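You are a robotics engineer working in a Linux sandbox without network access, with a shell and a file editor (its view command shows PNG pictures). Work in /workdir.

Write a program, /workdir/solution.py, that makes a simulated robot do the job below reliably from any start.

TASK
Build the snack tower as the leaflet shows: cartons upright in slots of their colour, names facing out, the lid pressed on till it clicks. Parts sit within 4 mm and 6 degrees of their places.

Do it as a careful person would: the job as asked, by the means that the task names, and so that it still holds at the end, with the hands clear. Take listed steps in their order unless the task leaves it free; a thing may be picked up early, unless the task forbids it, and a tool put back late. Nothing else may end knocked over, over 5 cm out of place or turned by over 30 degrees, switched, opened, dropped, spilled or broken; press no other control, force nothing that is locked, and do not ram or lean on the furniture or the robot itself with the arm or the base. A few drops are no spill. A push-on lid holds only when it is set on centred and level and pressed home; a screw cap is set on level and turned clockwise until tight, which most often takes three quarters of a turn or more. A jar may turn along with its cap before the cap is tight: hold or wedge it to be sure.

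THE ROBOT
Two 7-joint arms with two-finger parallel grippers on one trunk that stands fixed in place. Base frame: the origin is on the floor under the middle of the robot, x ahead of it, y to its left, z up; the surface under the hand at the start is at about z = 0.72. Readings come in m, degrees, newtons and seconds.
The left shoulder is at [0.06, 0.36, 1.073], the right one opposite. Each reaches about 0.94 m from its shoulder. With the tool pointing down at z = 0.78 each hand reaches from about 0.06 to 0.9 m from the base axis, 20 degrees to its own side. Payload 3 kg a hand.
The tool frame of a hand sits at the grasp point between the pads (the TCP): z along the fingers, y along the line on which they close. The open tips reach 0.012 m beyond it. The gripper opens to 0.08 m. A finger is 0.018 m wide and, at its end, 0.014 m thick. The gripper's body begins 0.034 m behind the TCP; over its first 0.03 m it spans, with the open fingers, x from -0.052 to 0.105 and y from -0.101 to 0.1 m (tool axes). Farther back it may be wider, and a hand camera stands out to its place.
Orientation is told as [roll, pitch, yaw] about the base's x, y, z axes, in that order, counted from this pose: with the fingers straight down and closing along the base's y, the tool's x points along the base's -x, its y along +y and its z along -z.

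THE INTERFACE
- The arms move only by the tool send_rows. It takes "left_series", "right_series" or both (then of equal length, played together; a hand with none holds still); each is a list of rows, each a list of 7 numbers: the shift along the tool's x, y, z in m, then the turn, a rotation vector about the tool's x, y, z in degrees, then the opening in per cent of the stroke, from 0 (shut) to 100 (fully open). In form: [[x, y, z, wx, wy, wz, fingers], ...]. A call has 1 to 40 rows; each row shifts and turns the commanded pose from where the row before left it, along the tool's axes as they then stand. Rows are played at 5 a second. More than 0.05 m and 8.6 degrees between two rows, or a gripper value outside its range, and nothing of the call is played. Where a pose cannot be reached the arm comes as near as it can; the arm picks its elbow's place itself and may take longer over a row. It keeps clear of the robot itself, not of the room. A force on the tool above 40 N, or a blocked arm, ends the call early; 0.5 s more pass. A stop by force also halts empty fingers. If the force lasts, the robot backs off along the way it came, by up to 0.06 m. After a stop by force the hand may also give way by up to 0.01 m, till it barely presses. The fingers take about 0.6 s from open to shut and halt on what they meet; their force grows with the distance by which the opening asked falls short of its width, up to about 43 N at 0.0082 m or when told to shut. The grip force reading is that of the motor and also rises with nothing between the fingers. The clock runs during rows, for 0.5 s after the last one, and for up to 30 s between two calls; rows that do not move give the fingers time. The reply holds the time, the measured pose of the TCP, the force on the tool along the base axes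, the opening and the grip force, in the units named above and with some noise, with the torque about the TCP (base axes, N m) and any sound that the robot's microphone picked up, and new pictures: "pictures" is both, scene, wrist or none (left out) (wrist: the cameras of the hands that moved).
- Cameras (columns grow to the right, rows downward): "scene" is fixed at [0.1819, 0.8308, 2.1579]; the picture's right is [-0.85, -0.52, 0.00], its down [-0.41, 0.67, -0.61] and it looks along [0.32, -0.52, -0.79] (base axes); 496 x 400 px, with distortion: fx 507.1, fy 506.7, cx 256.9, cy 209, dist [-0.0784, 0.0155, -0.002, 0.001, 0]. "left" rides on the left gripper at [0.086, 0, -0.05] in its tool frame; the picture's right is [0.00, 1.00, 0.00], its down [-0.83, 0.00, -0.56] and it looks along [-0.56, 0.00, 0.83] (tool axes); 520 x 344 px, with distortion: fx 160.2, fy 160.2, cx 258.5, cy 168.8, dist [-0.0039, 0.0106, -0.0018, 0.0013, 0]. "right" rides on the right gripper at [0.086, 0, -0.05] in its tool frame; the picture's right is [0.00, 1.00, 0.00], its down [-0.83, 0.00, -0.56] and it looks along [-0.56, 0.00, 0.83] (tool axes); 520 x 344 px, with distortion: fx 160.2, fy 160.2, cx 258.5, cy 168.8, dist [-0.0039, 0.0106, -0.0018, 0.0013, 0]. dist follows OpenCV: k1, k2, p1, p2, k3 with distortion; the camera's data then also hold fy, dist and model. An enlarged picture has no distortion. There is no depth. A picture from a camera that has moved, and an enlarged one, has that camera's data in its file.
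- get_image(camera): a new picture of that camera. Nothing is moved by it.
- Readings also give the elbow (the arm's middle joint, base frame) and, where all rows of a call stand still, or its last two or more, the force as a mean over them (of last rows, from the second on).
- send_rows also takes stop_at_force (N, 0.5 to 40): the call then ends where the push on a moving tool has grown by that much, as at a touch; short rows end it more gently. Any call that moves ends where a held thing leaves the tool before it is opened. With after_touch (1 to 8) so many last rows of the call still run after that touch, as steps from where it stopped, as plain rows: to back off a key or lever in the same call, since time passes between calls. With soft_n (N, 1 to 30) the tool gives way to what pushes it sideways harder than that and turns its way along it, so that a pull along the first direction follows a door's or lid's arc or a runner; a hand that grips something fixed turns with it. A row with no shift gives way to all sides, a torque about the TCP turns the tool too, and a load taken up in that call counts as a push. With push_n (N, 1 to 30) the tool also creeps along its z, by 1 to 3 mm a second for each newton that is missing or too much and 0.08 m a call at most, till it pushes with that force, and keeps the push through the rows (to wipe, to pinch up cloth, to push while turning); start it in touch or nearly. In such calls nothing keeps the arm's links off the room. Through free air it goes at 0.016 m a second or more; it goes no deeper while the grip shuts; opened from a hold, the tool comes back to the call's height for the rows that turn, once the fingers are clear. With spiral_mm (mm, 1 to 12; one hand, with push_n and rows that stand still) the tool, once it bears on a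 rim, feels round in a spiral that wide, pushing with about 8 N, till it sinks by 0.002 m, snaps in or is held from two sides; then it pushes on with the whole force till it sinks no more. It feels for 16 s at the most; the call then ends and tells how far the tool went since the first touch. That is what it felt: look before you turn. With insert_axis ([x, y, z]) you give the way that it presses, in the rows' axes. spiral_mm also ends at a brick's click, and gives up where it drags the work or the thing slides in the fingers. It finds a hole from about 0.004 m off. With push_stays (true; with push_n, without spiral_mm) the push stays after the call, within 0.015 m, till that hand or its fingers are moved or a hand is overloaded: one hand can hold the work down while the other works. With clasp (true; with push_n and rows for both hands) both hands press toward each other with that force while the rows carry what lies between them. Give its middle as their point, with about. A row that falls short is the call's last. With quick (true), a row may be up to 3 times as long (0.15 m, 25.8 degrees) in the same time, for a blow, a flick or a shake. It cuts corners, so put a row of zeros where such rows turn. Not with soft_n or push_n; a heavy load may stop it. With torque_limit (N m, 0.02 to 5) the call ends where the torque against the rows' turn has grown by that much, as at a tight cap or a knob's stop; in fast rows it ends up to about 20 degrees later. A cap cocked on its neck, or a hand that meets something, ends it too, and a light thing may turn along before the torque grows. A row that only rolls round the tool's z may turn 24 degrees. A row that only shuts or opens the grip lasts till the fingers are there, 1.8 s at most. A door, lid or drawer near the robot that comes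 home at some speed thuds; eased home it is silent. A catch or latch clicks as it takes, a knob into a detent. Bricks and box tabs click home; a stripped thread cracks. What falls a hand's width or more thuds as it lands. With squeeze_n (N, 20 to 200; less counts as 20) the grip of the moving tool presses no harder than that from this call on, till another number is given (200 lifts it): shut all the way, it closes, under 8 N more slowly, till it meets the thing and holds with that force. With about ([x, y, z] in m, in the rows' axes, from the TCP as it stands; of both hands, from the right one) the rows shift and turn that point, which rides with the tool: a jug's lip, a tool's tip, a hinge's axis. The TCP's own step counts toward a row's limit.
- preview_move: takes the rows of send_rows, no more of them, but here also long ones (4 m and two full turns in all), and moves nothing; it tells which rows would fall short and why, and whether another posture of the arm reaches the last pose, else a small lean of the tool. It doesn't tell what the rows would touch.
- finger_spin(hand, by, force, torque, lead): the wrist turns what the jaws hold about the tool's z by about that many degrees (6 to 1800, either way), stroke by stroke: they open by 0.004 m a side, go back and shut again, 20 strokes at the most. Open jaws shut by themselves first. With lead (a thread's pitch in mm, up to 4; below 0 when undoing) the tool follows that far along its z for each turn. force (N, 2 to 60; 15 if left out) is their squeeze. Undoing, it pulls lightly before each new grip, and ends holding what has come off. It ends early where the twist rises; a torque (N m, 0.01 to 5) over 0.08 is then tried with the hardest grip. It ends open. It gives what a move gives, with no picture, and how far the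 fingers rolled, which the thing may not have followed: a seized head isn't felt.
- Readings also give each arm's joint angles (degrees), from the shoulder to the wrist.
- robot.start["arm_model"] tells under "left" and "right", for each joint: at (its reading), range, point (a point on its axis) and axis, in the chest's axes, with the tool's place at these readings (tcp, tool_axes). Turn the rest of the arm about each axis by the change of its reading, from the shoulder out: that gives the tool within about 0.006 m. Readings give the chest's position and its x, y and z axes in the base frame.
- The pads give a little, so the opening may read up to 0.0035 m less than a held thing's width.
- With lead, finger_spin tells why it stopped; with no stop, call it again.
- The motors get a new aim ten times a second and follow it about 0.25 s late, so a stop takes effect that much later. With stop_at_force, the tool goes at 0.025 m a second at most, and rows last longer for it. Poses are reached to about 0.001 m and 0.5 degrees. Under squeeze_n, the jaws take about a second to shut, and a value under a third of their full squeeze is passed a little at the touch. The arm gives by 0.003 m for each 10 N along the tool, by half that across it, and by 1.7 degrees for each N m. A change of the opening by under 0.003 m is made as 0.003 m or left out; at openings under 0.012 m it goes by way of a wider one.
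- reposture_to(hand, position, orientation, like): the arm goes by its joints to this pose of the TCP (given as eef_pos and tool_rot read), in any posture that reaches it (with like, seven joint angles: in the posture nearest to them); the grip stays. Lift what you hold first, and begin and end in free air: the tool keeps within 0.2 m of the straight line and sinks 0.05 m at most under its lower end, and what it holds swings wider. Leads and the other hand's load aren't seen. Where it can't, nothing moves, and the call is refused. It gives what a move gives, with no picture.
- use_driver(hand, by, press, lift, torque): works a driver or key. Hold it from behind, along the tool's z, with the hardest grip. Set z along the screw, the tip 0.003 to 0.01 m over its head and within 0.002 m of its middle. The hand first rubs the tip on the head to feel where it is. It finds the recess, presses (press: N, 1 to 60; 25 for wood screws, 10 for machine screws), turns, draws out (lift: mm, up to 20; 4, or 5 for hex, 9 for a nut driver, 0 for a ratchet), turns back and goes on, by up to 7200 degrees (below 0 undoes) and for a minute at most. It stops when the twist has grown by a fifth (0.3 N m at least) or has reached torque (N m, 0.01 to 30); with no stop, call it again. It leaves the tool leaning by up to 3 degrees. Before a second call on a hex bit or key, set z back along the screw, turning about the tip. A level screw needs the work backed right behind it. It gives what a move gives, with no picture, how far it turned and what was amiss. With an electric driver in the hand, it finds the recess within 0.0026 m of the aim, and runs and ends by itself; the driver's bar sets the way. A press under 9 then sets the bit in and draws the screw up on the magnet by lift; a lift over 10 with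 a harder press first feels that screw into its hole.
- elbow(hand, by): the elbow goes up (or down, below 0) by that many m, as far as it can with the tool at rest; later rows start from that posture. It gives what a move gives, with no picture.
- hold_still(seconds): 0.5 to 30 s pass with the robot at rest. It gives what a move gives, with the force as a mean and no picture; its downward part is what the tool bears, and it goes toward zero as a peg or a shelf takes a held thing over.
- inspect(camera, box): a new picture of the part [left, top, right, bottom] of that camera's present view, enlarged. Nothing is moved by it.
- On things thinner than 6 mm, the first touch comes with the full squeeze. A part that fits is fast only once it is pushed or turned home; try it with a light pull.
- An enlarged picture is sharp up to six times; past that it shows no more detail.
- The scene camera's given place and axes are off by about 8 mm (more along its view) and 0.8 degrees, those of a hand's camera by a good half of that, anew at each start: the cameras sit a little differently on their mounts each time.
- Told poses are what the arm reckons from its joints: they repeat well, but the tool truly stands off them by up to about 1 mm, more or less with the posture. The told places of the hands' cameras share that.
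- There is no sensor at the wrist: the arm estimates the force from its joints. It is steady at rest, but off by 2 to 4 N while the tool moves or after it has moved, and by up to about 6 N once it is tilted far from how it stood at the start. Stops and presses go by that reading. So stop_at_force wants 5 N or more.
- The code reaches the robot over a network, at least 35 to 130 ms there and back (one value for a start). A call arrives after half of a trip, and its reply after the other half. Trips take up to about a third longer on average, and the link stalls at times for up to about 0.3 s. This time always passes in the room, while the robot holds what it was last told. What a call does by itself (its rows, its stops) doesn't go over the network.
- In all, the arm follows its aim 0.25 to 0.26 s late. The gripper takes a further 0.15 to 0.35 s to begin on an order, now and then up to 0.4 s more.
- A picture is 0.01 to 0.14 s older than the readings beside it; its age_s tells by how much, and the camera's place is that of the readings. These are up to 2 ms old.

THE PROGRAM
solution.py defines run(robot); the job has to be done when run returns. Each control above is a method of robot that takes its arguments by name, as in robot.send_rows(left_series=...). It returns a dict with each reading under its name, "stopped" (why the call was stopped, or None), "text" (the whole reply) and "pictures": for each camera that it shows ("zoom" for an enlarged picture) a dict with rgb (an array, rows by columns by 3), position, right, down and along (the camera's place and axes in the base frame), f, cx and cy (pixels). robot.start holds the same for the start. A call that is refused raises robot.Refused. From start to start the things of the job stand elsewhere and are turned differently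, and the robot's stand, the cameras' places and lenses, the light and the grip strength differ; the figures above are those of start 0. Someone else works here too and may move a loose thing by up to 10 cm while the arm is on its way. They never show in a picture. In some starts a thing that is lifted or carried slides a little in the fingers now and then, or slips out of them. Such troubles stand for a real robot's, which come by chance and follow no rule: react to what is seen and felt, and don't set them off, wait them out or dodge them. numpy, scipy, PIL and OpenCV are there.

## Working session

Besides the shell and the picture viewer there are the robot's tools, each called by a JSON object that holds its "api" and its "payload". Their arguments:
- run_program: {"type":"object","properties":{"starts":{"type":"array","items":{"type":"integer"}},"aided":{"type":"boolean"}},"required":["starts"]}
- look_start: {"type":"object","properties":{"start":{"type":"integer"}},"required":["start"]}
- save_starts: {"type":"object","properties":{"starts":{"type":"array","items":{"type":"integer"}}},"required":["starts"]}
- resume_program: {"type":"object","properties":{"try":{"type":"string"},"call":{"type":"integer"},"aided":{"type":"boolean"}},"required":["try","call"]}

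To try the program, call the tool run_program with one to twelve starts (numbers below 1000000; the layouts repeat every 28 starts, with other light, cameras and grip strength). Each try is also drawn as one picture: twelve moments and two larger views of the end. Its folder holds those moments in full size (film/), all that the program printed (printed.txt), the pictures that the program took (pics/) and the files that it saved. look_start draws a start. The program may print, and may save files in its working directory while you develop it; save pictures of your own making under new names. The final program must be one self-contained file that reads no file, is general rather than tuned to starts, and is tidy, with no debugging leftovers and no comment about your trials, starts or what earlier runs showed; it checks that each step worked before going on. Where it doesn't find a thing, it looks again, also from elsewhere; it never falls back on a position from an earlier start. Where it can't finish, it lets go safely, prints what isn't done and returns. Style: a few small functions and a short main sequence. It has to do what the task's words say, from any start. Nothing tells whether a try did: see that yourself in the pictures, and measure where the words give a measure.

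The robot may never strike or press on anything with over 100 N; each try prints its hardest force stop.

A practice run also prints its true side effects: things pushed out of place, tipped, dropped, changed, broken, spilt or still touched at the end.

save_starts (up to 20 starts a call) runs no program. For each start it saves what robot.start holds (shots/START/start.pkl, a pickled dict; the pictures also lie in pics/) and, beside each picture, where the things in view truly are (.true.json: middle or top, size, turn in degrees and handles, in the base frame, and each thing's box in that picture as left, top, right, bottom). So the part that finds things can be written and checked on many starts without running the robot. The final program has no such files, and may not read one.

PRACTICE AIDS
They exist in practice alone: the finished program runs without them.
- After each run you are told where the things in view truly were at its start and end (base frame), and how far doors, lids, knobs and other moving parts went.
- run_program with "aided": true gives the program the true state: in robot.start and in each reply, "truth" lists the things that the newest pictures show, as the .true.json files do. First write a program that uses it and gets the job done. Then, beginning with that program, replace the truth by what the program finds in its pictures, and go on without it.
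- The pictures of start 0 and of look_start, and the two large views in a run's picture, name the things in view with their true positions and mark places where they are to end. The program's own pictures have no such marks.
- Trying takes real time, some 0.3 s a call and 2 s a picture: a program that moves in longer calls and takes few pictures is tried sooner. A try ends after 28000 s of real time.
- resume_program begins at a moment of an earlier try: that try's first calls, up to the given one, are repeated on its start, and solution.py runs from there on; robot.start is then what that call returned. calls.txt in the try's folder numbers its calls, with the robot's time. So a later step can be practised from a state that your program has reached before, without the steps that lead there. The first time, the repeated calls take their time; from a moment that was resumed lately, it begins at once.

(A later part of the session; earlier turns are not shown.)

```bash
cd /workdir && cp final_v11.py solution.py && ls && wc -l src/*.py && diff -r src src_v11 | head -300
```

```text
__pycache__
base.py
dev
final_v10.py
final_v11.py
final_v6.py
final_v7.py
final_v8.py
final_v9.py
last.py
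lay.py
mk.sh
mont.py
o.png
o0.png
o1.png
o2.png
o_green.png
o_purple.png
pics
rect.py
runs
shots
solution.py
src
src_v1
src_v10
src_v11
src_v2
src_v3
src_v4
src_v5
src_v6
src_v7
src_v8
src_v9
start0
v
  171 src/10_geometry.py
  188 src/20_vision.py
  243 src/25_find.py
   95 src/30_reach.py
  156 src/40_arm.py
  299 src/50_plan.py
  445 src/60_job.py
 1597 total
diff -r src/10_geometry.py src_v11/10_geometry.py
65,71d64
< def above(poses, height):
<     """Tool poses raised as straight as can be without the fingers sweeping sideways."""
<     poses = np.array(poses)
<     poses[..., :3, 3] += height * unit(UP - poses[..., 2:3, 1] * poses[..., :3, 1])
<     return poses
< 
< 
diff -r src/25_find.py src_v11/25_find.py
27d26
< BOX_LEANS = (0, 0), (15, 0), (35, 0), (10, 30), (10, -30)  # slopes along a fallen box and across it
64,65c63,64
< def candidates(views, kind, count, known, yaws, marks, region=True):
<     """The likeliest places in the region of things with these marks, away from the known solids, with their scores."""
---
> def candidates(views, kind, count, known, yaws, marks):
>     """The likeliest places of things with these marks, away from the known solids, with their scores."""
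70c69
<     best = scores.max(0) * region * (distance(AREA + 0.015 * UP, known) > 0.007)
---
>     best = scores.max(0) * (distance(AREA + 0.015 * UP, known) > 0.007)
114c113
< def find(views, kind, count, known, least=0.52, region=True):
---
> def find(views, kind, count, known, least=0.52):
117c116
<     for part, score in candidates(views, kind, count + 2, known, *MARKS[kind][1:], region):
---
>     for part, score in candidates(views, kind, count + 2, known, *MARKS[kind][1:]):
134,138c133,136
< def laid(kind, place, turn, lean=0):
<     """The pose of a part that lies, or leans, on the table with its middle over the place."""
<     width, depth, _, height = SHAPES[kind][0]
<     tilt = frame(roll=90 - lean) @ frame(yaw=turn)
<     return place @ raised(tilt, abs(tilt[2, :3]) @ [width, depth or width, height] / 2) @ frame(z=-height / 2)
---
> def laid(kind, place, turn, top, lean=0):
>     """The pose of a part that lies, or leans, with its middle over the place."""
>     middle = SHAPES[kind][0][3] / 2
>     return place @ frame(z=top / 2 + middle * np.sin(np.radians(lean)), roll=90 - lean) @ frame(z=-middle, yaw=turn)
141,152c139,141
< def settled(box):
<     """The pose in which a fallen box comes to lie once nothing props it up."""
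<     half = np.array(SHAPES[box.kind][0][:2]) / 2
<     face = np.argmax(abs(box.pose[2, :2]) / half)
<     normal = box.pose[:3, face] * np.sign(box.pose[2, face])
<     level = unit(np.cross(normal, UP)) * np.arccos(min(normal[2], 1))
<     return nudge(np.r_[box.pose[:2, 3], TABLE + half[face], level]) @ frame(*-box.pose[:3, 3]) @ box.pose
< 
< 
< def find_fallen(views, kind, known, region, least):
<     """A list of the one lying or leaning box of a kind that the views bear out best."""
<     best, found = least, []
---
> def find_fallen(views, kind, known, ground):
>     """A list of the one lying or leaning box of a kind, on or near the ground, that the views bear out best."""
>     best, found = 0.72, []
155,159c144,147
<         spots = [spot.pose for spot, score in candidates(views, kind, 3, known, range(0, 180, 10), marks, region)
<                  if score > 0.05]
<         for spot, (lean, roll), yaw in product(spots, BOX_LEANS, (-10, 0, 10, 170, 180, 190)):
<             part = Part(kind, laid(kind, spot @ frame(yaw=yaw), turn + roll, lean))
<             slack = TUMBLED if lean else ON_TABLE
---
>         spots = [spot.pose for spot, score in candidates(views, kind, 6, known, range(0, 180, 10), marks)
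>                  if score > 0.05 and cv2.pointPolygonTest(ground, tuple(spot.pose[:2, 3]), True) > -0.12]
>         for spot, lean, yaw in product(spots[:3], (0, 15, 35), (-10, 0, 10, 170, 180, 190)):
>             part, slack = Part(kind, laid(kind, spot @ frame(yaw=yaw), turn, top, lean)), TUMBLED if lean else ON_TABLE
161,162c149
<                 share = match(views, part, known, slack) - 0.05 * (lean > 0)
<                 if share > best and apply(part.pose, outline(part)[0])[..., 2].min() > TABLE - 0.004:
---
>                 if (share := match(views, part, known, slack) - 0.05 * (lean > 0)) > best:
167c154
< def find_fallen_topper(views, known, region):
---
> def find_fallen_topper(views, known):
171c158
<     spots = [spot.pose for spot, score in candidates(views, "topper", 2, known, [0], marks, region) if score > 0.1]
---
>     spots = [spot.pose for spot, score in candidates(views, "topper", 2, known, [0], marks) if score > 0.1]
180c167
< def complete(views, parts, least=0.52, region=True):
---
> def complete(views, parts, least=0.52):
185c172
<             found = find(views, kind, lacking, solids_of(parts), least, region)
---
>             found = find(views, kind, lacking, solids_of(parts), least)
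209d195
< BARCODE = (1, (0.17, 0.40, 0.57, 0.65), (0.17, 0.40, 0.72, 0.81), 0.0)  # all that shows well on purple's pale back
233,235d218
<         if part.kind == "purple":
<             bars = [contrasts(views, Part(part.kind, pose), solids, *BARCODE) for pose in (part.pose, part.pose @ flip)]
<             evidence += np.maximum(bars, 0).sum(1) @ [3, -3]
diff -r src/30_reach.py src_v11/30_reach.py
92c92
<             gap[free] = np.minimum(gap[free], clearance(sides[free], above(poses[free], height), balls, solids, 0.014))
---
>             gap[free] = np.minimum(gap[free], clearance(sides[free], raised(poses[free], height), balls, solids, 0.014))
diff -r src/50_plan.py src_v11/50_plan.py
6d5
< HAND_ROOM = (0.24, None, 0, 1)  # the space to keep free around a place where the hand will work
60c59
<     """Ways to hold the shut fingertips just over a fallen box once it lies flat."""
---
>     """Ways to hold the shut fingertips just over a lying box."""
62c61
<     spots = apply(settled(part), np.outer((0.016, height / 2, height - 0.016), UP))
---
>     spots = apply(part.pose, np.outer((0.016, height / 2, height - 0.016), UP))
118,121d116
<     def within(self, points):
<         """How far the points lie within the ground that the parts stood on at first."""
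<         return np.apply_along_axis(lambda point: cv2.pointPolygonTest(self.ground, tuple(point[:2]), True), -1, points)
< 
162c157
<         cells = cells[self.within(cells) > -0.01]
---
>         cells = cells[[cv2.pointPolygonTest(self.ground, tuple(cell[:2]), True) > -0.01 for cell in cells]]
174c169
<         ends = self.free_places(part, [(base, HAND_ROOM), *keep_clear], SHAPES[part.kind][0][0] / 2)
---
>         ends = self.free_places(part, [(base, (0.24, None, 0, 1)), *keep_clear], SHAPES[part.kind][0][0] / 2)
184c179
<         places = self.free_places(part, [] if part.read else part.solids(), 0.045 if part.kind in BOXES else CARD)
---
>         places = self.free_places(part, [], 0.045 if part.kind in BOXES else CARD)
186,187c181,182
<         ends = [laid(part.kind, place, turn + flip) for place in places
<                 for turn, _, _ in rests(part.kind) for flip in (0, 180)]
---
>         ends = [laid(part.kind, place, turn + flip, top) for place in places
>                 for turn, _, top in rests(part.kind) for flip in (0, 180)]
196c191
<         if abs(part.pose[2, 2]) > 0.3:
---
>         if abs(part.pose[2, 2]) > 0.1:
200c195
<         easiest, flat, moves = np.argsort(start)[:40], inv(part.pose) @ settled(part), []
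---
>         easiest, moves = np.argsort(start)[:40], []
203,205c198,200
<             gaps = distance(apply(path @ flat, rim), solids_of(self.parts, part)).min(1)
<             inside = self.within(path[:, :3, 3])
<             free = (gaps >= min(gaps[0], 0.004)) & (inside >= min(inside[0], -0.03))
---
>             gaps = distance(apply(path, rim), solids_of(self.parts, part)).min(1)
>             inside = [cv2.pointPolygonTest(self.ground, tuple(pose[:2, 3]), True) for pose in path]
>             free = (gaps >= min(gaps[0], 0.004)) & (np.array(inside) >= min(inside[0], -0.03))
208c203
<             costs += efforts(grips_for(part), path @ flat, PICK_PLAY, solids).min(1, keepdims=True)
---
>             costs += efforts(grips_for(part), path, PICK_PLAY, solids).min(1, keepdims=True)
216,217c211
<         ways = grips_for(part)
<         costs = np.array([efforts(ways, [pose], play, self.solids(part, *near) + extra)[0]
---
>         costs = np.array([efforts(grips_for(part), [pose], play, self.solids(part, *near) + extra)[0]
220c214
<         room = [(upright(pose @ frame(z=0.04), TABLE), HAND_ROOM)]
---
>         room = [(upright(pose @ frame(z=0.04), TABLE), (0.24, None, 0, 1))]
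226,229c220
<         if move.part and part.fallen():  # the hand leans far out over a fallen part
<             room.append((upright(pose @ ways.hold[way] @ frame(z=-0.12), TABLE), HAND_ROOM))
<             move = self.aside(move.part, keep_clear=room)
<         return move._replace(cost=move.cost + max(costs[0, way], DETOUR))
---
>         return move._replace(cost=move.cost + DETOUR)
diff -r src/60_job.py src_v11/60_job.py
83c83
<     def update(self, views, least=0.72):
---
>     def update(self, views):
93,94c93
<         region = scene.within(AREA) > -0.14
<         for kind in complete(views, parts, SURE, region):
---
>         for kind in complete(views, parts, SURE):
96c95
<                 parts += find_fallen(views, kind, solids_of(parts), region, least)
---
>                 parts += find_fallen(views, kind, solids_of(parts), scene.ground)
98,99c97,98
<                 parts += find_fallen_topper(views, solids_of(parts), region)
<         missing = complete(views, parts, region=region)
---
>                 parts += find_fallen_topper(views, solids_of(parts))
>         missing = complete(views, parts)
112c111
<             self.missing = self.update(views, 0.65) if shift == SHIFTS[-1] else self.update(views)
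---
>             self.missing = self.update(views)
187,188c186,187
<     def come_over(self, move):
<         """Brings the hand over the part, and measures it once more."""
---
>     def reach_for(self, move):
>         """Comes over the part, measures it once more and goes down around it."""
191c190
<         hover = above(part.pose @ move.grip.hold, HOVER)
---
>         hover = raised(part.pose @ move.grip.hold, HOVER)
196,204c195,199
<         arm.slide(above(part.pose @ move.grip.hold, HOVER))
<         return arm
< 
<     def reach_for(self, move):
<         """Goes down around the part."""
<         arm = self.come_over(move)
<         if not arm.slide(move.part.pose @ move.grip.hold, 0.005, stop_at_force=8):
<             arm.slide(above(arm.aim, HOVER))
<             raise Surprise(f"the hand met something on its way to the {move.part.kind}")
---
>         goal = part.pose @ move.grip.hold
>         arm.slide(raised(goal, HOVER))
>         if not arm.slide(goal, 0.005, stop_at_force=8):
>             arm.slide(raised(arm.aim, HOVER))
>             raise Surprise(f"the hand met something on its way to the {part.kind}")
219,221c214,217
<         """Presses the shut fingertips on a fallen box and draws it over the table."""
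<         arm, part = self.come_over(move), move.part
<         arm.slide(raised(arm.aim, -HOVER - 0.01), 0.0015, stop_at_force=5)
---
>         """Presses the shut fingertips on a lying box and draws it over the table."""
>         arm, part = self.reach_for(move), move.part
>         arm.slide(raised(arm.aim, -0.01), 0.001, stop_at_force=5)
>         arm.slide(raised(arm.aim, -0.0015))
223,224c219,220
<         arm.slide(frame(*(move.end - part.pose)[:2, 3]) @ start, 0.003, push_n=7, stop_at_force=15)
<         part.pose = frame(*(arm.aim - start)[:2, 3]) @ settled(part)
---
>         arm.slide(frame(*(move.end - part.pose)[:2, 3]) @ start, 0.005, stop_at_force=15)
>         part.pose = frame(*(arm.aim - start)[:2, 3]) @ part.pose
226,227c222,223
<         if not self.confirm([arm.look()], part, SURE):
<             raise Surprise(f"the {part.kind} lies otherwise now")
---
>         if not self.confirm([arm.look()], part):
>             raise Surprise(f"the {part.kind} did not follow")
```

```bash
cd /workdir && cat src/10_geometry.py src/20_vision.py src/25_find.py
```

```text
"""Builds the snack tower of the leaflet.

The hand cameras find the parts by colour and measure them by their edges. Each part is
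gripped so that both its place on the table and its seat are in reach and clear of the rest,
measured again in the fingers, set in by feel and looked at once more.
"""
from collections import namedtuple
from contextlib import suppress
from copy import copy
from functools import cache
from itertools import permutations, product

import cv2
import numpy as np
from scipy.ndimage import gaussian_filter1d
from scipy.spatial.transform import Rotation

# ---------------------------------------------------------------- geometry (metres, degrees)

TABLE = 0.72
UP = np.array([0.0, 0.0, 1.0])
DOWN = np.diag([-1.0, 1.0, -1.0, 1.0])


def frame(x=0.0, y=0.0, z=0.0, yaw=0.0, pitch=0.0, roll=0.0):
    pose = np.eye(4)
    pose[:3, :3] = Rotation.from_euler("xyz", [roll, pitch, yaw], degrees=True).as_matrix()
    pose[:3, 3] = x, y, z
    return pose


def nudge(change):
    """The pose of a shift followed by a rotation vector in radians."""
    pose = np.eye(4)
    pose[:3, :3] = Rotation.from_rotvec(change[3:]).as_matrix()
    pose[:3, 3] = change[:3]
    return pose


def change_of(pose):
    return np.r_[pose[:3, 3], Rotation.from_matrix(pose[:3, :3]).as_rotvec()]


def inv(pose):
    return np.linalg.inv(pose)


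def apply(pose, points):
    """Points (n, 3) carried by one pose or by each of a stack of poses."""
    return points @ np.swapaxes(pose[..., :3, :3], -1, -2) + pose[..., None, :3, 3]


def unit(vectors):
    return vectors / np.maximum(np.linalg.norm(vectors, axis=-1, keepdims=True), 1e-12)


def dot(a, b):
    return (a * b).sum(-1, keepdims=True)


def raised(pose, height):
    return frame(z=height) @ pose


def above(poses, height):
    """Tool poses raised as straight as can be without the fingers sweeping sideways."""
    poses = np.array(poses)
    poses[..., :3, 3] += height * unit(UP - poses[..., 2:3, 1] * poses[..., :3, 1])
    return poses


def yaw_of(pose):
    return np.degrees(np.arctan2(pose[1, 0] - pose[0, 1], pose[0, 0] + pose[1, 1]))


def upright(pose, height):
    return frame(*pose[:2, 3], height, yaw_of(pose))


def wrap(angle, period=360):
    return (angle + period / 2) % period - period / 2


def apart(a, b):
    """Distance and angle between two poses."""
    step = inv(a) @ b
    return np.linalg.norm(step[:3, 3]), np.degrees(Rotation.from_matrix(step[:3, :3]).magnitude())


def distance(points, solids):
    """Signed distance of points from the nearest solid; a solid without depth is a cylinder."""
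    nearest = np.ones(points.shape[:-1])
    for pose, (width, depth, bottom, top) in solids:
        x, y, z = np.moveaxis((points - pose[:3, 3]) @ pose[:3, :3], -1, 0)
        out = [np.maximum(bottom - z, z - top)]
        out += [abs(x) - width / 2, abs(y) - depth / 2] if depth else [np.hypot(x, y) - width / 2]
        outside = np.sqrt(sum(np.maximum(d, 0) ** 2 for d in out))
        nearest = np.minimum(nearest, outside + np.minimum(np.maximum.reduce(out), 0))
    return nearest


# ---------------------------------------------------------------- the kit
# A part's frame stands in the middle of its foot; its name, or the tier's bow, faces along -y.

CARTONS = ("yellow", "green", "purple")
BOXES = (*CARTONS, "column")
ROUND = ("small tier", "lid")
CARD = 0.078  # how far the middle of the topper's card is from the tip of its stick
SHAPES = {  # solids as width, depth (None: round), bottom, top
    "large tier": [(0.184, None, 0, 0.022)],
    "yellow": [(0.052, 0.020, 0, 0.088)],
    "green": [(0.052, 0.020, 0, 0.088)],
    "column": [(0.036, 0.036, 0, 0.090), (0.022, 0.022, 0.090, 0.103)],
    "small tier": [(0.124, None, 0, 0.022), (0.026, None, 0.022, 0.078), (0.015, None, 0.078, 0.085)],
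    "purple": [(0.038, 0.016, 0, 0.070)],
    "lid": [(0.108, None, 0, 0.012), (0.024, None, 0.012, 0.036)],
    "topper": [(0.0044, None, 0, 0.050)],
    "stand": [(0.04, 0.04, 0, 0.03)],
    "rack": [(0.28, 0.085, 0, 0.034)],
    "leaflet": [],
}
OFF_CENTRE = {
    "large tier": [(frame(y=-0.1), (0.058, 0.022, 0, 0.022))],
    "rack": [(frame(0.06 * i - 0.004, 0.0225 if i % 2 else -0.0225), shape) for i in range(-2, 3)
             for shape in ((0.008, 0.008, 0, 0.1), (0.007, 0.068, 0.098, 0.254))],
    "topper": [(frame(z=CARD, roll=90), (0.062, None, -0.001, 0.001))],
    "leaflet": [(frame(roll=-36), (0.43, 0.012, 0, 0.335))],
}
LARGE_SLOTS = [frame(yaw=yaw) @ frame(y=-0.065, z=0.006) for yaw in range(0, 360, 60)]
SMALL_SLOTS = [frame(yaw=yaw) @ frame(y=-0.039, z=0.006) for yaw in range(0, 360, 90)]
STEPS = {  # in the leaflet's order: what holds the part, its seats there, how deep it goes in
    "yellow": ("large tier", LARGE_SLOTS[0::2], 0.016),
    "green": ("large tier", LARGE_SLOTS[1::2], 0.016),
    "column": ("large tier", [frame(z=0.006)], 0.016),
    "small tier": ("column", [frame(z=0.090)], 0.013),
    "purple": ("small tier", SMALL_SLOTS, 0.016),
    "lid": ("small tier", [frame(z=0.078)], 0.007),
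    "topper": ("lid", [frame(z=0.0115)], 0.0245),
}
SYMMETRY = {"column": 4, "small tier": 4, "lid": 8, "topper": 2}
GRIPS = {  # height of the grip, width between the pads for each turn of the hand, greatest tilt
    "large tier": (0.023, dict.fromkeys(range(0, 360, 90), 0.0), 20),  # shut fingers in its socket
    "yellow": (0.076, {0: 0.020, 90: 0.052, 180: 0.020, 270: 0.052}, 40),
    "green": (0.076, {0: 0.020, 90: 0.052, 180: 0.020, 270: 0.052}, 40),
    "column": (0.079, dict.fromkeys(range(0, 360, 90), 0.036), 40),
    "small tier": (0.062, dict.fromkeys(range(0, 360, 15), 0.026), 30),
    "purple": (0.059, {0: 0.016, 90: 0.038, 180: 0.016, 270: 0.038}, 40),
    "lid": (0.029, dict.fromkeys(range(0, 360, 15), 0.024), 30),
    "topper": (0.090, {0: 0.002, 180: 0.002}, 40),
}


class Part:
    def __init__(self, kind, pose):
        self.kind, self.pose = kind, pose
        self.seat = None  # the number of its seat once it is in the tower
        self.read = kind not in CARTONS  # whether its print has told which way round it is
        self.tried = []  # the grips of its moves that have not ended well

    def fallen(self):
        return self.pose[2, 2] < 0.9

    def solids(self):
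        return [(self.pose, shape) for shape in SHAPES[self.kind]] + [
            (self.pose @ pose, shape) for pose, shape in OFF_CENTRE.get(self.kind, [])]


def solids_of(parts, *but):
    return [solid for part in parts if part not in but for solid in part.solids()]


# ---------------------------------------------------------------- seeing

ON_TABLE = np.array([0.01, 0.01, 0, 0, 0, 0.2])  # how far a fit may shift (m) and turn (rad) a pose
LEANING = np.array([0.005, 0.005, 0, 0.015, 0.015, 0.2])
TUMBLED = np.array([0.008, 0.008, 0.008, 0.15, 0.15, 0.15])
MOUNT = np.array([0.005, 0.005, 0.01, 0.008, 0.008, 0.008])
PRINTED_FRAMES = {  # slots in a tier, the distances of their frames' edges from its middle, half their width
    "large tier": (6, (0.0486, 0.0516, 0.0786, 0.0854), 0.0315),
    "small tier": (4, (0.0246, 0.0276, 0.0505, 0.0576), 0.0245),
}


def hidden(eye, points, solids, skin=0.0004):
    """Whether a solid lies between the eye and each of the points."""
    covered = np.zeros(points.shape[:-1], bool)
    for pose, (width, depth, bottom, top) in solids:
        start, way = (eye - pose[:3, 3]) @ pose[:3, :3], (points - eye) @ pose[:3, :3] + 1e-12
        half = np.array([width, depth or width]) / 2 - skin
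        low, high = (np.r_[-half, bottom + skin] - start) / way, (np.r_[half, top - skin] - start) / way
        enter, leave = np.minimum(low, high).max(-1), np.maximum(low, high).min(-1)
        if not depth:
            a, b = (way[..., :2] ** 2).sum(-1), way[..., :2] @ start[:2]
            root = np.sqrt(np.maximum(b ** 2 - a * (start[:2] @ start[:2] - half[0] ** 2), 0))
            enter, leave = np.maximum(enter, (-b - root) / a), np.minimum(leave, (-b + root) / a)
        covered |= (enter < leave) & (enter < 1) & (leave > 0)
    return covered


class View:
    """An undistorted picture of a hand's camera."""

    def __init__(self, arm, picture, tool, gap):
        self.arm, self.rgb = arm, picture["rgb"].astype(np.float32)
        self.focal, self.middle = picture["f"], np.array([picture["cx"], picture["cy"]])
        self.told = frame(*picture["position"])
        self.told[:3, :3] = Rotation.from_matrix(
            np.column_stack([picture[axis] for axis in ("right", "down", "along")])).as_matrix()
        self.masks = {}
        self.hand = [(tool, (0.066, 0.21, -0.1, -0.031))] + [
            (tool @ frame(y=side * (gap / 2 + out)), shape) for side in (-1, 1) for out, shape in FINGER_BLOCKS]

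    def camera(self):
        return self.told @ self.arm.mount

    def project(self, points):
        local = apply(inv(self.camera()), points)
        return local[..., :2] / np.maximum(local[..., 2:], 1e-4) * self.focal + self.middle

    def shows(self, points, solids=()):
        pixels = self.project(points)
        inside = ((pixels > 2) & (pixels < np.array(self.rgb.shape[1::-1]) - 3)).all(-1)
        return inside & ~hidden(self.camera()[:3, 3], points, [*self.hand, *solids])

    def sample(self, pixels, image=None):
        image = self.rgb if image is None else image
        flat = pixels.reshape(len(pixels), -1, 2).astype(np.float32)
        values = cv2.remap(image, flat, None, cv2.INTER_LINEAR, borderMode=cv2.BORDER_REPLICATE)
        return values.reshape(pixels.shape[:-1] + image.shape[2:])

    def mask(self, colour):
        """Where the picture has this colour, judged against the grey of the table."""
        if colour not in self.masks:
            balanced = cv2.GaussianBlur(self.rgb / np.float32(self.arm.grey), (0, 0), 0.6)
            hsv = cv2.cvtColor(balanced, cv2.COLOR_RGB2HSV)
            self.masks[colour] = np.float32(cv2.inRange(hsv, *COLOURS[colour]) > 0)
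        return self.masks[colour]


COLOURS = {  # least and greatest hue, saturation and brightness
    "yellow": ((36, 0.35, 0.5), (75, 1, 9)), "green": ((115, 0.14, 0.2), (165, 1, 9)),
    "purple": ((245, 0.17, 0.25), (295, 1, 9)), "pink": ((320, 0.26, 0.6), (355, 1, 9)),
    "white": ((0, 0, 1.35), (360, 0.2, 9)), "wood": ((10, 0.25, 0.4), (38, 1, 9)),
    "vivid": ((0, 0.15, 0), (360, 1, 9)),
}
FINGER_BLOCKS = [(0.008, (0.021, 0.017, -0.012, 0.013)), (0.016, (0.026, 0.028, -0.024, -0.006)),
                 (0.026, (0.026, 0.034, -0.034, -0.018))]


def line(start, end, spacing=0.004):
    """Samples of an edge: pairs of points close behind each other."""
    start, way = np.array(start, float), np.subtract(end, start)
    count = max(int(np.linalg.norm(way) / spacing), 2)
    return start + ((np.arange(count) + 0.5)[:, None, None] / count + [[0], [0.001]]) * way


def ring(radius, height):
    angles = np.linspace(0, 2 * np.pi, int(radius * 900) + 16, endpoint=False)[:, None] + [0, 0.001]
    return np.stack([radius * np.cos(angles), radius * np.sin(angles), np.full_like(angles, height)], -1)


def white_edges(kind):
    """Borders of the white tops, each running with the white on its left."""
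    if kind not in ("large tier", *ROUND):
        return []
    width, _, _, top = SHAPES[kind][0]
    count, radii, half = PRINTED_FRAMES.get(kind, (0, (0, 0), 0))
    lines = [line((-x, -r, top), (x, -r, top), 0.006) for r, x in zip(radii, 0.85 * half * np.array([1, -1, 1, -1]))]
    lines += [line((half, 0.001 - radii[-1], top), (half, -radii[-2], top))[:, ::-1],
              line((-half, 0.001 - radii[-1], top), (-half, -radii[-2], top))]
    return [ring(width / 2, top)] + [apply(frame(yaw=360 * i / count), edge) for i in range(count) for edge in lines]


def outline(part, eye=np.ones(3)):
    """Samples of a part's edges in its frame, for an eye at that place, and which border on white."""
    edges = white_edges(part.kind)
    white = sum(map(len, edges))
    if part.kind == "topper":
        tip = nudge(np.r_[0, 0, 0.0022, np.cross(UP, unit(eye * [1, 1, 0])) * np.arccos(unit(eye)[2])])
        edges = [apply(frame(y=np.sign(eye[1]) * 0.0007, z=CARD, roll=90), ring(0.0287, 0)),
                 apply(tip, ring(0.0022, 0))]
    for width, depth, bottom, top in SHAPES[part.kind]:
        if depth:
            corners = np.array([(1, 1), (1, -1), (-1, -1), (-1, 1)]) * [width / 2, depth / 2]
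            for a, b in zip(corners, np.roll(corners, 1, 0)):
                edges += [line((*a, top), (*b, top), 0.003), line((*a, bottom), (*b, bottom), 0.004)]
        else:
            spread = np.arccos(min(width / 2 / np.hypot(*eye[:2]), 1))
            angles = np.arctan2(eye[1], eye[0]) + np.array([-spread, spread])
            corners = width / 2 * np.column_stack([np.cos(angles), np.sin(angles)])
            edges += [ring(width / 2, top)] * (0.01 < width < 0.1)
        edges += [line((*corner, bottom), (*corner, top), 0.006) for corner in corners]
    samples = np.concatenate(edges)
    return samples, np.arange(len(samples)) < white


def nearest_edges(view, samples, white, scope):
    """For each sample: its normal in the picture, and how far along it the likeliest edge lies."""
    pixels = view.project(samples)
    along = unit(pixels[:, 1] - pixels[:, 0])
    normal = along[:, ::-1] * [1, -1]
    steps = np.arange(-1, 1.001, 1 / (int(5 * scope.max()) + 6)) * (2.5 * scope.max() + 3)
    pitch = steps[1] - steps[0]
    colours = np.log(60 + view.sample(pixels[:, None, None, 0] + steps[:, None, None] * normal[:, None, None]
                                      + np.array([[-1.2], [0], [1.2]]) * along[:, None, None]).mean(2))
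    slope, whiter = [gaussian_filter1d(c, 0.7 / pitch, axis=1, order=1) / pitch for c in (colours, colours.min(2))]
    slope = np.where(white[:, None], 1.5 * whiter, np.linalg.norm(slope, axis=2))
    before, here, after = slope[:, :-2], slope[:, 1:-1], slope[:, 2:]
    shift = steps[1:-1] + pitch / 2 * (before - after) / np.minimum(before - 2 * here + after, -1e-9)
    score = (here >= before) * (here >= after) * np.sqrt(np.maximum(here - 0.018, 0))
    score = score * np.exp(-0.5 * (steps[1:-1] / scope[:, None]) ** 2)
    best = np.arange(len(samples)), score.argmax(1)
    return normal, np.where(score[best] > 0.003, shift[best], 99)


def fit(views, part, others, slack=ON_TABLE, scope=0.003, pivot=None, arms=(), give=0.0):
    """Moves the part about the pivot, and these arms' cameras, till its outline lies on the pictures' edges.

    The part may be squeezed by about `give` a side along the pivot's y.
    Returns the share of the outline that was found; NaN where too little of it is in view.
    """
    pivot = frame(*part.pose[:3, 3]) if pivot is None else pivot
    offset, mounts = inv(pivot) @ part.pose, [arm.mount for arm in arms]
    slack = np.concatenate([slack] + [MOUNT] * len(arms) + [[give]])
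    change, share = np.zeros(len(slack)), 0
    for scope in np.r_[np.geomspace(scope, 0.0005, 7), 0.0004]:
        rows, misses, scales = [], [], []
< truncated lines 328-331 >
...en = view.shows(apply(part.pose, samples[:, 0]), others + part.solids())
            if seen.any():
                samples = samples[seen]
                local, lever = apply(to_camera, samples[:, 0]), apply(offset, samples[:, 0])
                pixels = np.maximum(max(scope, give) * view.focal / local[:, 2], 0.8)
                normal, miss = nearest_edges(view, apply(part.pose, samples), white[seen], pixels)
                pull = np.c_[normal, -dot(normal, local[:, :2]) / local[:, 2:]] * view.focal / local[:, 2:]
                own = pull @ (to_camera @ inv(offset))[:3, :3]
                rows.append(np.hstack([own, np.cross(lever, own)] + [
                    np.c_[-pull, np.cross(pull, local)] * (arm is view.arm) for arm in arms
                ] + [own[:, 1:2] * lever[:, 1:2] / abs(lever[:, 1]).max()]))
                misses.append(miss)
                scales.append(pixels)
        if sum(map(len, rows)) < 15:
            return np.nan
        rows, miss, scale = np.vstack(rows) * slack, np.concatenate(misses), np.concatenate(scales)
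        step = np.zeros(len(slack))
        for _ in range(5):
            weighted = rows.T * (miss < 99) / (1.2 * scale ** 2 + 4 * (miss - rows @ step) ** 2)
            step = np.linalg.solve(weighted @ rows + np.eye(len(slack)), weighted @ miss - change)
        change[:-1] += step[:-1]
        share = np.mean(abs(miss - rows @ step) < 1.5 * scale)
        moves = [nudge(move) for move in (change * slack)[:-1].reshape(-1, 6)]
        part.pose = pivot @ moves[0] @ offset
        for arm, mount, move in zip(arms, mounts, moves[1:]):
            arm.mount = mount @ move
    return share


# ---------------------------------------------------------------- finding

CELL = 0.003
AREA = np.stack(np.meshgrid(np.arange(0.3, 1.14, CELL), np.arange(-0.72, 0.52, CELL), [TABLE],
                            indexing="ij"), -1)[:, :, 0]


def patch(width, depth, y=0.0, yaws=(0,)):
    return [(frame(yaw=yaw) @ frame(y=y), (width, depth, -1, 1)) for yaw in yaws]


MARKS = {  # how many there are, the turns to try, and patches of colour with their heights
    "large tier": (1, range(0, 120, 5), [("white", 0.022, patch(0.184, None)),
                                         ("yellow", 0.022, patch(0.06, 0.008, -0.082, (0, 120, 240))),
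                                         ("green", 0.022, patch(0.06, 0.008, -0.082, (60, 180, 300)))]),
    "leaflet": (1, range(-120, -59, 2), [("white", 0.003, patch(0.41, 0.03, 0.012))]),
    "rack": (1, range(-20, 21, 2), [("wood", 0.034, patch(0.28, 0.085))]),
    "small tier": (1, range(0, 90, 5), [("white", 0.022, patch(0.124, None)),
                                        ("purple", 0.022, patch(0.047, 0.008, -0.054, (0, 90, 180, 270)))]),
    "lid": (1, [0], [("white", 0.012, patch(0.108, None)), ("yellow", 0.03, patch(0.024, None))]),
    "yellow": (3, range(0, 180, 6), [("yellow", 0.088, patch(0.052, 0.020))]),
    "column": (1, range(0, 90, 6), [("yellow", 0.085, patch(0.036, 0.036)), ("yellow", 0.102, patch(0.022, 0.022))]),
    "green": (3, range(0, 180, 6), [("green", 0.088, patch(0.052, 0.020))]),
    "purple": (4, range(0, 180, 6), [("purple", 0.070, patch(0.038, 0.016))]),
    "topper": (1, range(-180, 0, 6), [("pink", 0.084, patch(0.056, 0.007))]),
}
BOX_LEANS = (0, 0), (15, 0), (35, 0), (10, 30), (10, -30)  # slopes along a fallen box and across it
TOPPER_LEANS = (0.002, 0), (0.02, 13), (0.012, -18)  # the height of the fallen topper's card, and its slope
STICK = np.outer(np.linspace(0.004, 0.044, 11), UP)
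CARD_FACE = apply(frame(z=CARD, roll=90), ring(0.02, 0)[:, 0])
LEAST_SCORE = {"large tier": 0.05, "small tier": 0.12, "lid": 0.2, "column": 0.25}


def colour_of(kind):
    return MARKS[kind][2][0][0]


def table_grey(views):
    middle = AREA[80:180:3, 140:300:3]
    return np.median(np.vstack([view.sample(view.project(middle))[view.shows(middle)] for view in views]), 0)


def votes(views, colour, height, solids):
    """For each cell of the table at this height: how well the views agree that it has the colour."""
    points = AREA + height * UP
    yes, count = 0, 0.6
    for view in views:
        seen = cv2.resize(np.float32(view.shows(points[1::3, 1::3], solids)), points.shape[1::-1])
        yes, count = yes + seen * view.sample(view.project(points), view.mask(colour)), count + seen
    return (yes / count) ** 2


def stencil(patches, yaw, open_back):
    """Weights that add up the inside of the patches and take off their surroundings."""
    reach = int(max(np.hypot(*pose[:2, 3]) + np.hypot(w, d or 0) / 2 for pose, (w, d, _, _) in patches) / CELL) + 5
    steps = np.arange(-reach, reach + 1) * CELL
    cells = apply(frame(yaw=-yaw), np.stack(np.meshgrid(steps, steps, [0], indexing="ij"), -1)[:, :, 0])
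    gap = distance(cells, patches)
    inside = np.clip(0.5 - gap / CELL, 0, 1)
    around = (gap > 0.002) & (gap < 0.011) & (cells[..., 1] < (0.02 if open_back else 1))
    return np.float32(inside / inside.sum() - around / around.sum())


def candidates(views, kind, count, known, yaws, marks, region=True):
    """The likeliest places in the region of things with these marks, away from the known solids, with their scores."""
    scores = np.zeros((len(yaws), *AREA.shape[:2]))
    for colour, height, patches in marks:
        agreed = votes(views, colour, height, known)
        scores += [cv2.filter2D(agreed, -1, stencil(patches, yaw, kind == "leaflet") / len(marks)) for yaw in yaws]
    best = scores.max(0) * region * (distance(AREA + 0.015 * UP, known) > 0.007)
    if kind == "leaflet":  # it stands behind the parts
        best *= AREA[..., 0] > np.mean([pose[0, 3] for pose, _ in known])
    for _ in range(count):
        cell = np.unravel_index(best.argmax(), best.shape)
        part = Part(kind, frame(*AREA[cell], yaws[scores[:, cell[0], cell[1]].argmax()]))
        yield part, best[cell]
        best = best * (distance(AREA + 0.015 * UP, part.solids()) > 0.012)


def coloured(views, points, colour, solids):
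    """How much of what the views show of these points has the colour; NaN if they show too little."""
    values = np.concatenate([view.sample(view.project(points), view.mask(colour))[view.shows(points, solids)]
                             for view in views])
    return values.mean() if len(values) > 5 else np.nan


def match(views, part, others, slack=ON_TABLE, scope=0.003):
    """Fits a part, and tells how well its edges, and the colours of a box or the topper, bear the result out."""
    share, spots = fit(views, part, others, slack, scope), []
    if part.kind in CARTONS or part.kind in BOXES and part.seat is None:
        width, depth, _, height = SHAPES[part.kind][0]
        plain, enough = product(np.linspace(-0.42, 0.42, 7), np.linspace(-0.35, 0.35, 4), [1]), 0.4
        if part.fallen():
            plain, enough = product(np.linspace(-0.5, 0.5, 6), (-0.2, 0.2), np.linspace(0, 1, 8)), 0.2
        spots = [(np.array(list(plain)) * [width, depth, height], colour_of(part.kind), enough)]
        others = others + part.solids()
    elif part.kind == "topper":
        spots = [(CARD_FACE, "pink", 0.3), (STICK, "vivid", 0.7)] if part.fallen() else [(CARD_FACE, "pink", 0.3)]
    for points, colour, enough in spots:
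        share *= np.fmin(coloured(views, apply(part.pose, points), colour, others) / enough, 1)
    return share


def best_nearby(views, carton, others):
    """The best share and pose of fits that begin around a carton: its long edges and print also fit some way off."""
    if carton.fallen():
        starts = [frame(x, y) @ carton.pose for x, y in product(np.arange(-3, 4) * 0.007, repeat=2)]
    else:
        starts = [carton.pose @ frame(x=x / 100) for x in (-3, -2, -1, 1, 2, 3)]
    twins = [Part(carton.kind, start) for start in starts]
    return max(((np.fmax(match(views, twin, others), 0), twin.pose) for twin in twins), key=lambda result: result[0])


def find(views, kind, count, known, least=0.52, region=True):
    """Up to so many standing things of a kind: those that colours and edges bear out best."""
    merits = {}
    for part, score in candidates(views, kind, count + 2, known, *MARKS[kind][1:], region):
        part.pose = raised(part.pose, 0.006 * (kind == "topper"))
        if score > LEAST_SCORE.get(kind, 0.3):
            share = 1 if kind == "leaflet" else match(views, part, known + solids_of(merits), scope=0.004)
            if share > least:
                merits[part] = share + score
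    return sorted(merits, key=merits.get, reverse=True)[:count]


def rests(kind):
    """The ways in which a part may lie: its turn about its axis, the patch that it covers, and how high that is."""
    width, depth, _, height = SHAPES[kind][0]
    if kind == "topper":
        return [(0, patch(width, height), width)]
    return [(0, patch(width, height), depth), (90, patch(depth, height), width)]


def laid(kind, place, turn, lean=0):
    """The pose of a part that lies, or leans, on the table with its middle over the place."""
    width, depth, _, height = SHAPES[kind][0]
    tilt = frame(roll=90 - lean) @ frame(yaw=turn)
    return place @ raised(tilt, abs(tilt[2, :3]) @ [width, depth or width, height] / 2) @ frame(z=-height / 2)


def settled(box):
    """The pose in which a fallen box comes to lie once nothing props it up."""
    half = np.array(SHAPES[box.kind][0][:2]) / 2
    face = np.argmax(abs(box.pose[2, :2]) / half)
    normal = box.pose[:3, face] * np.sign(box.pose[2, face])
    level = unit(np.cross(normal, UP)) * np.arccos(min(normal[2], 1))
    return nudge(np.r_[box.pose[:2, 3], TABLE + half[face], level]) @ frame(*-box.pose[:3, 3]) @ box.pose


def find_fallen(views, kind, known, region, least):
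    """A list of the one lying or leaning box of a kind that the views bear out best."""
    best, found = least, []
    for turn, covered, top in rests(kind):
        marks = [(colour, 0.8 * top, covered) for colour in (colour_of(kind), "white", "vivid")]
        spots = [spot.pose for spot, score in candidates(views, kind, 3, known, range(0, 180, 10), marks, region)
                 if score > 0.05]
        for spot, (lean, roll), yaw in product(spots, BOX_LEANS, (-10, 0, 10, 170, 180, 190)):
            part = Part(kind, laid(kind, spot @ frame(yaw=yaw), turn + roll, lean))
            slack = TUMBLED if lean else ON_TABLE
            if fit(views, part, known, slack, 0.01, raised(spot, top)) > 0.75 * best:
                share = match(views, part, known, slack) - 0.05 * (lean > 0)
                if share > best and apply(part.pose, outline(part)[0])[..., 2].min() > TABLE - 0.004:
                    best, found = share, [part]
    return found


def find_fallen_topper(views, known, region):
    """A list of the lying or leaning topper: its card is found by colour, the way of its stick by edges."""
    best, found = 0.55, []
    marks = [("pink", 0.004, patch(0.054, None))]
    spots = [spot.pose for spot, score in candidates(views, "topper", 2, known, [0], marks, region) if score > 0.1]
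    for spot, (rise, lean), yaw in product(spots, TOPPER_LEANS, range(0, 360, 10)):
        part = Part("topper", spot @ frame(z=rise, yaw=yaw, roll=90 - lean) @ frame(z=-CARD))
        if coloured(views, apply(part.pose, STICK), "vivid", known) > 0.15:
            if (share := match(views, part, known, TUMBLED if lean else ON_TABLE, 0.005) - 0.05 * (lean != 0)) > best:
                best, found = share, [part]
    return found


def complete(views, parts, least=0.52, region=True):
    """Adds the things that the list lacks as far as the views show them; names the kinds still missing."""
    missing = []
    for kind, (count, _, _) in MARKS.items():
        if lacking := count - sum(part.kind == kind for part in parts):
            found = find(views, kind, lacking, solids_of(parts), least, region)
            parts += found
            missing += [kind] * (lacking - len(found))
    return missing


def face_bow(views, tier, others):
    """Turns the large tier's frame to the one of its yellow slots that has the bow."""
    bow = np.array([(x, -0.099, z) for x in (-0.02, -0.012, 0, 0.012, 0.02) for z in (0.008, 0.012, 0.016)])
    solids = others + tier.solids()[:1]
    tier.pose = max((tier.pose @ frame(yaw=yaw) for yaw in (0, 120, 240)),
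                    key=lambda pose: np.fmax(coloured(views, apply(pose, bow), "purple", solids), 0))


NAME_SIDE = {  # a colour channel, a spot that is lighter on the name's side than a second one, an offset
    "yellow": (0, (0.15, 0.32, 0.70, 0.80), (0.50, 0.62, 0.38, 0.68), 0.0),
    "green": (0, (0.60, 0.85, 0.62, 0.82), (0.12, 0.20, 0.37, 0.46), 0.1),
    "purple": (1, (0.17, 0.37, 0.70, 0.80), (0.15, 0.40, 0.39, 0.48), 0.14),
}
TOP_END = {  # the like for either side when it is the right way up
    "yellow": (2, (0.12, 0.25, 0.17, 0.23), (0.75, 0.88, 0.77, 0.83), 0.0),
    "green": (0, (0.28, 0.38, 0.445, 0.48), (0.62, 0.72, 0.52, 0.555), 0.0),
    "purple": (1, (0.1, 0.32, 0.41, 0.445), (0.68, 0.9, 0.555, 0.59), 0.0),
}
BARCODE = (1, (0.17, 0.40, 0.57, 0.65), (0.17, 0.40, 0.72, 0.81), 0.0)  # all that shows well on purple's pale back


def contrasts(views, part, solids, channel, first, second, offset):
    """For a carton's front and back: how surely the views show the first spot lighter than the second."""
    width, depth, _, height = SHAPES[part.kind][0]
    spots = np.array([[((u - 0.5) * width, -depth / 2, (1 - v) * height) for u in np.linspace(*spot[:2], 6)
                       for v in np.linspace(*spot[2:], 4)] for spot in (first, second)])
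    corners = np.array([[0, -depth / 2, height], [width, -depth / 2, height], [0, -depth / 2, 0]])
    evidence = np.zeros(2)
    for view, back in product(views, (0, 1)):
        pose = part.pose @ frame(yaw=180 * back)
        if view.shows(apply(pose, spots), solids).all():
            light, dark = np.log(view.sample(view.project(apply(pose, spots)))[..., channel].mean(1) + 18)
            area = abs(np.linalg.det(np.diff(view.project(apply(pose, corners)), axis=0)))
            evidence[back] += np.clip(light - dark + offset, -0.4, 0.4) * np.clip(area / 400 - 0.25, 0, 2)
    return evidence


def read_print(views, part, solids):
    """Turns a carton's frame toward its name, or a fallen one's toward its top; tells whether that is known."""
    if part.fallen():
        evidence = contrasts(views, part, solids, *TOP_END[part.kind]).sum()
        flip = frame(z=SHAPES[part.kind][0][3], pitch=180)
        if part.kind == "purple":
            bars = [contrasts(views, Part(part.kind, pose), solids, *BARCODE) for pose in (part.pose, part.pose @ flip)]
            evidence += np.maximum(bars, 0).sum(1) @ [3, -3]
    else:
        evidence = contrasts(views, part, solids, *NAME_SIDE[part.kind]) @ [1, -1]
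        flip = frame(yaw=180)
    if abs(evidence) > (0.6 if part.read else 0.3):
        part.pose, part.read = part.pose @ flip if evidence < 0 else part.pose, True
    return part.read
```

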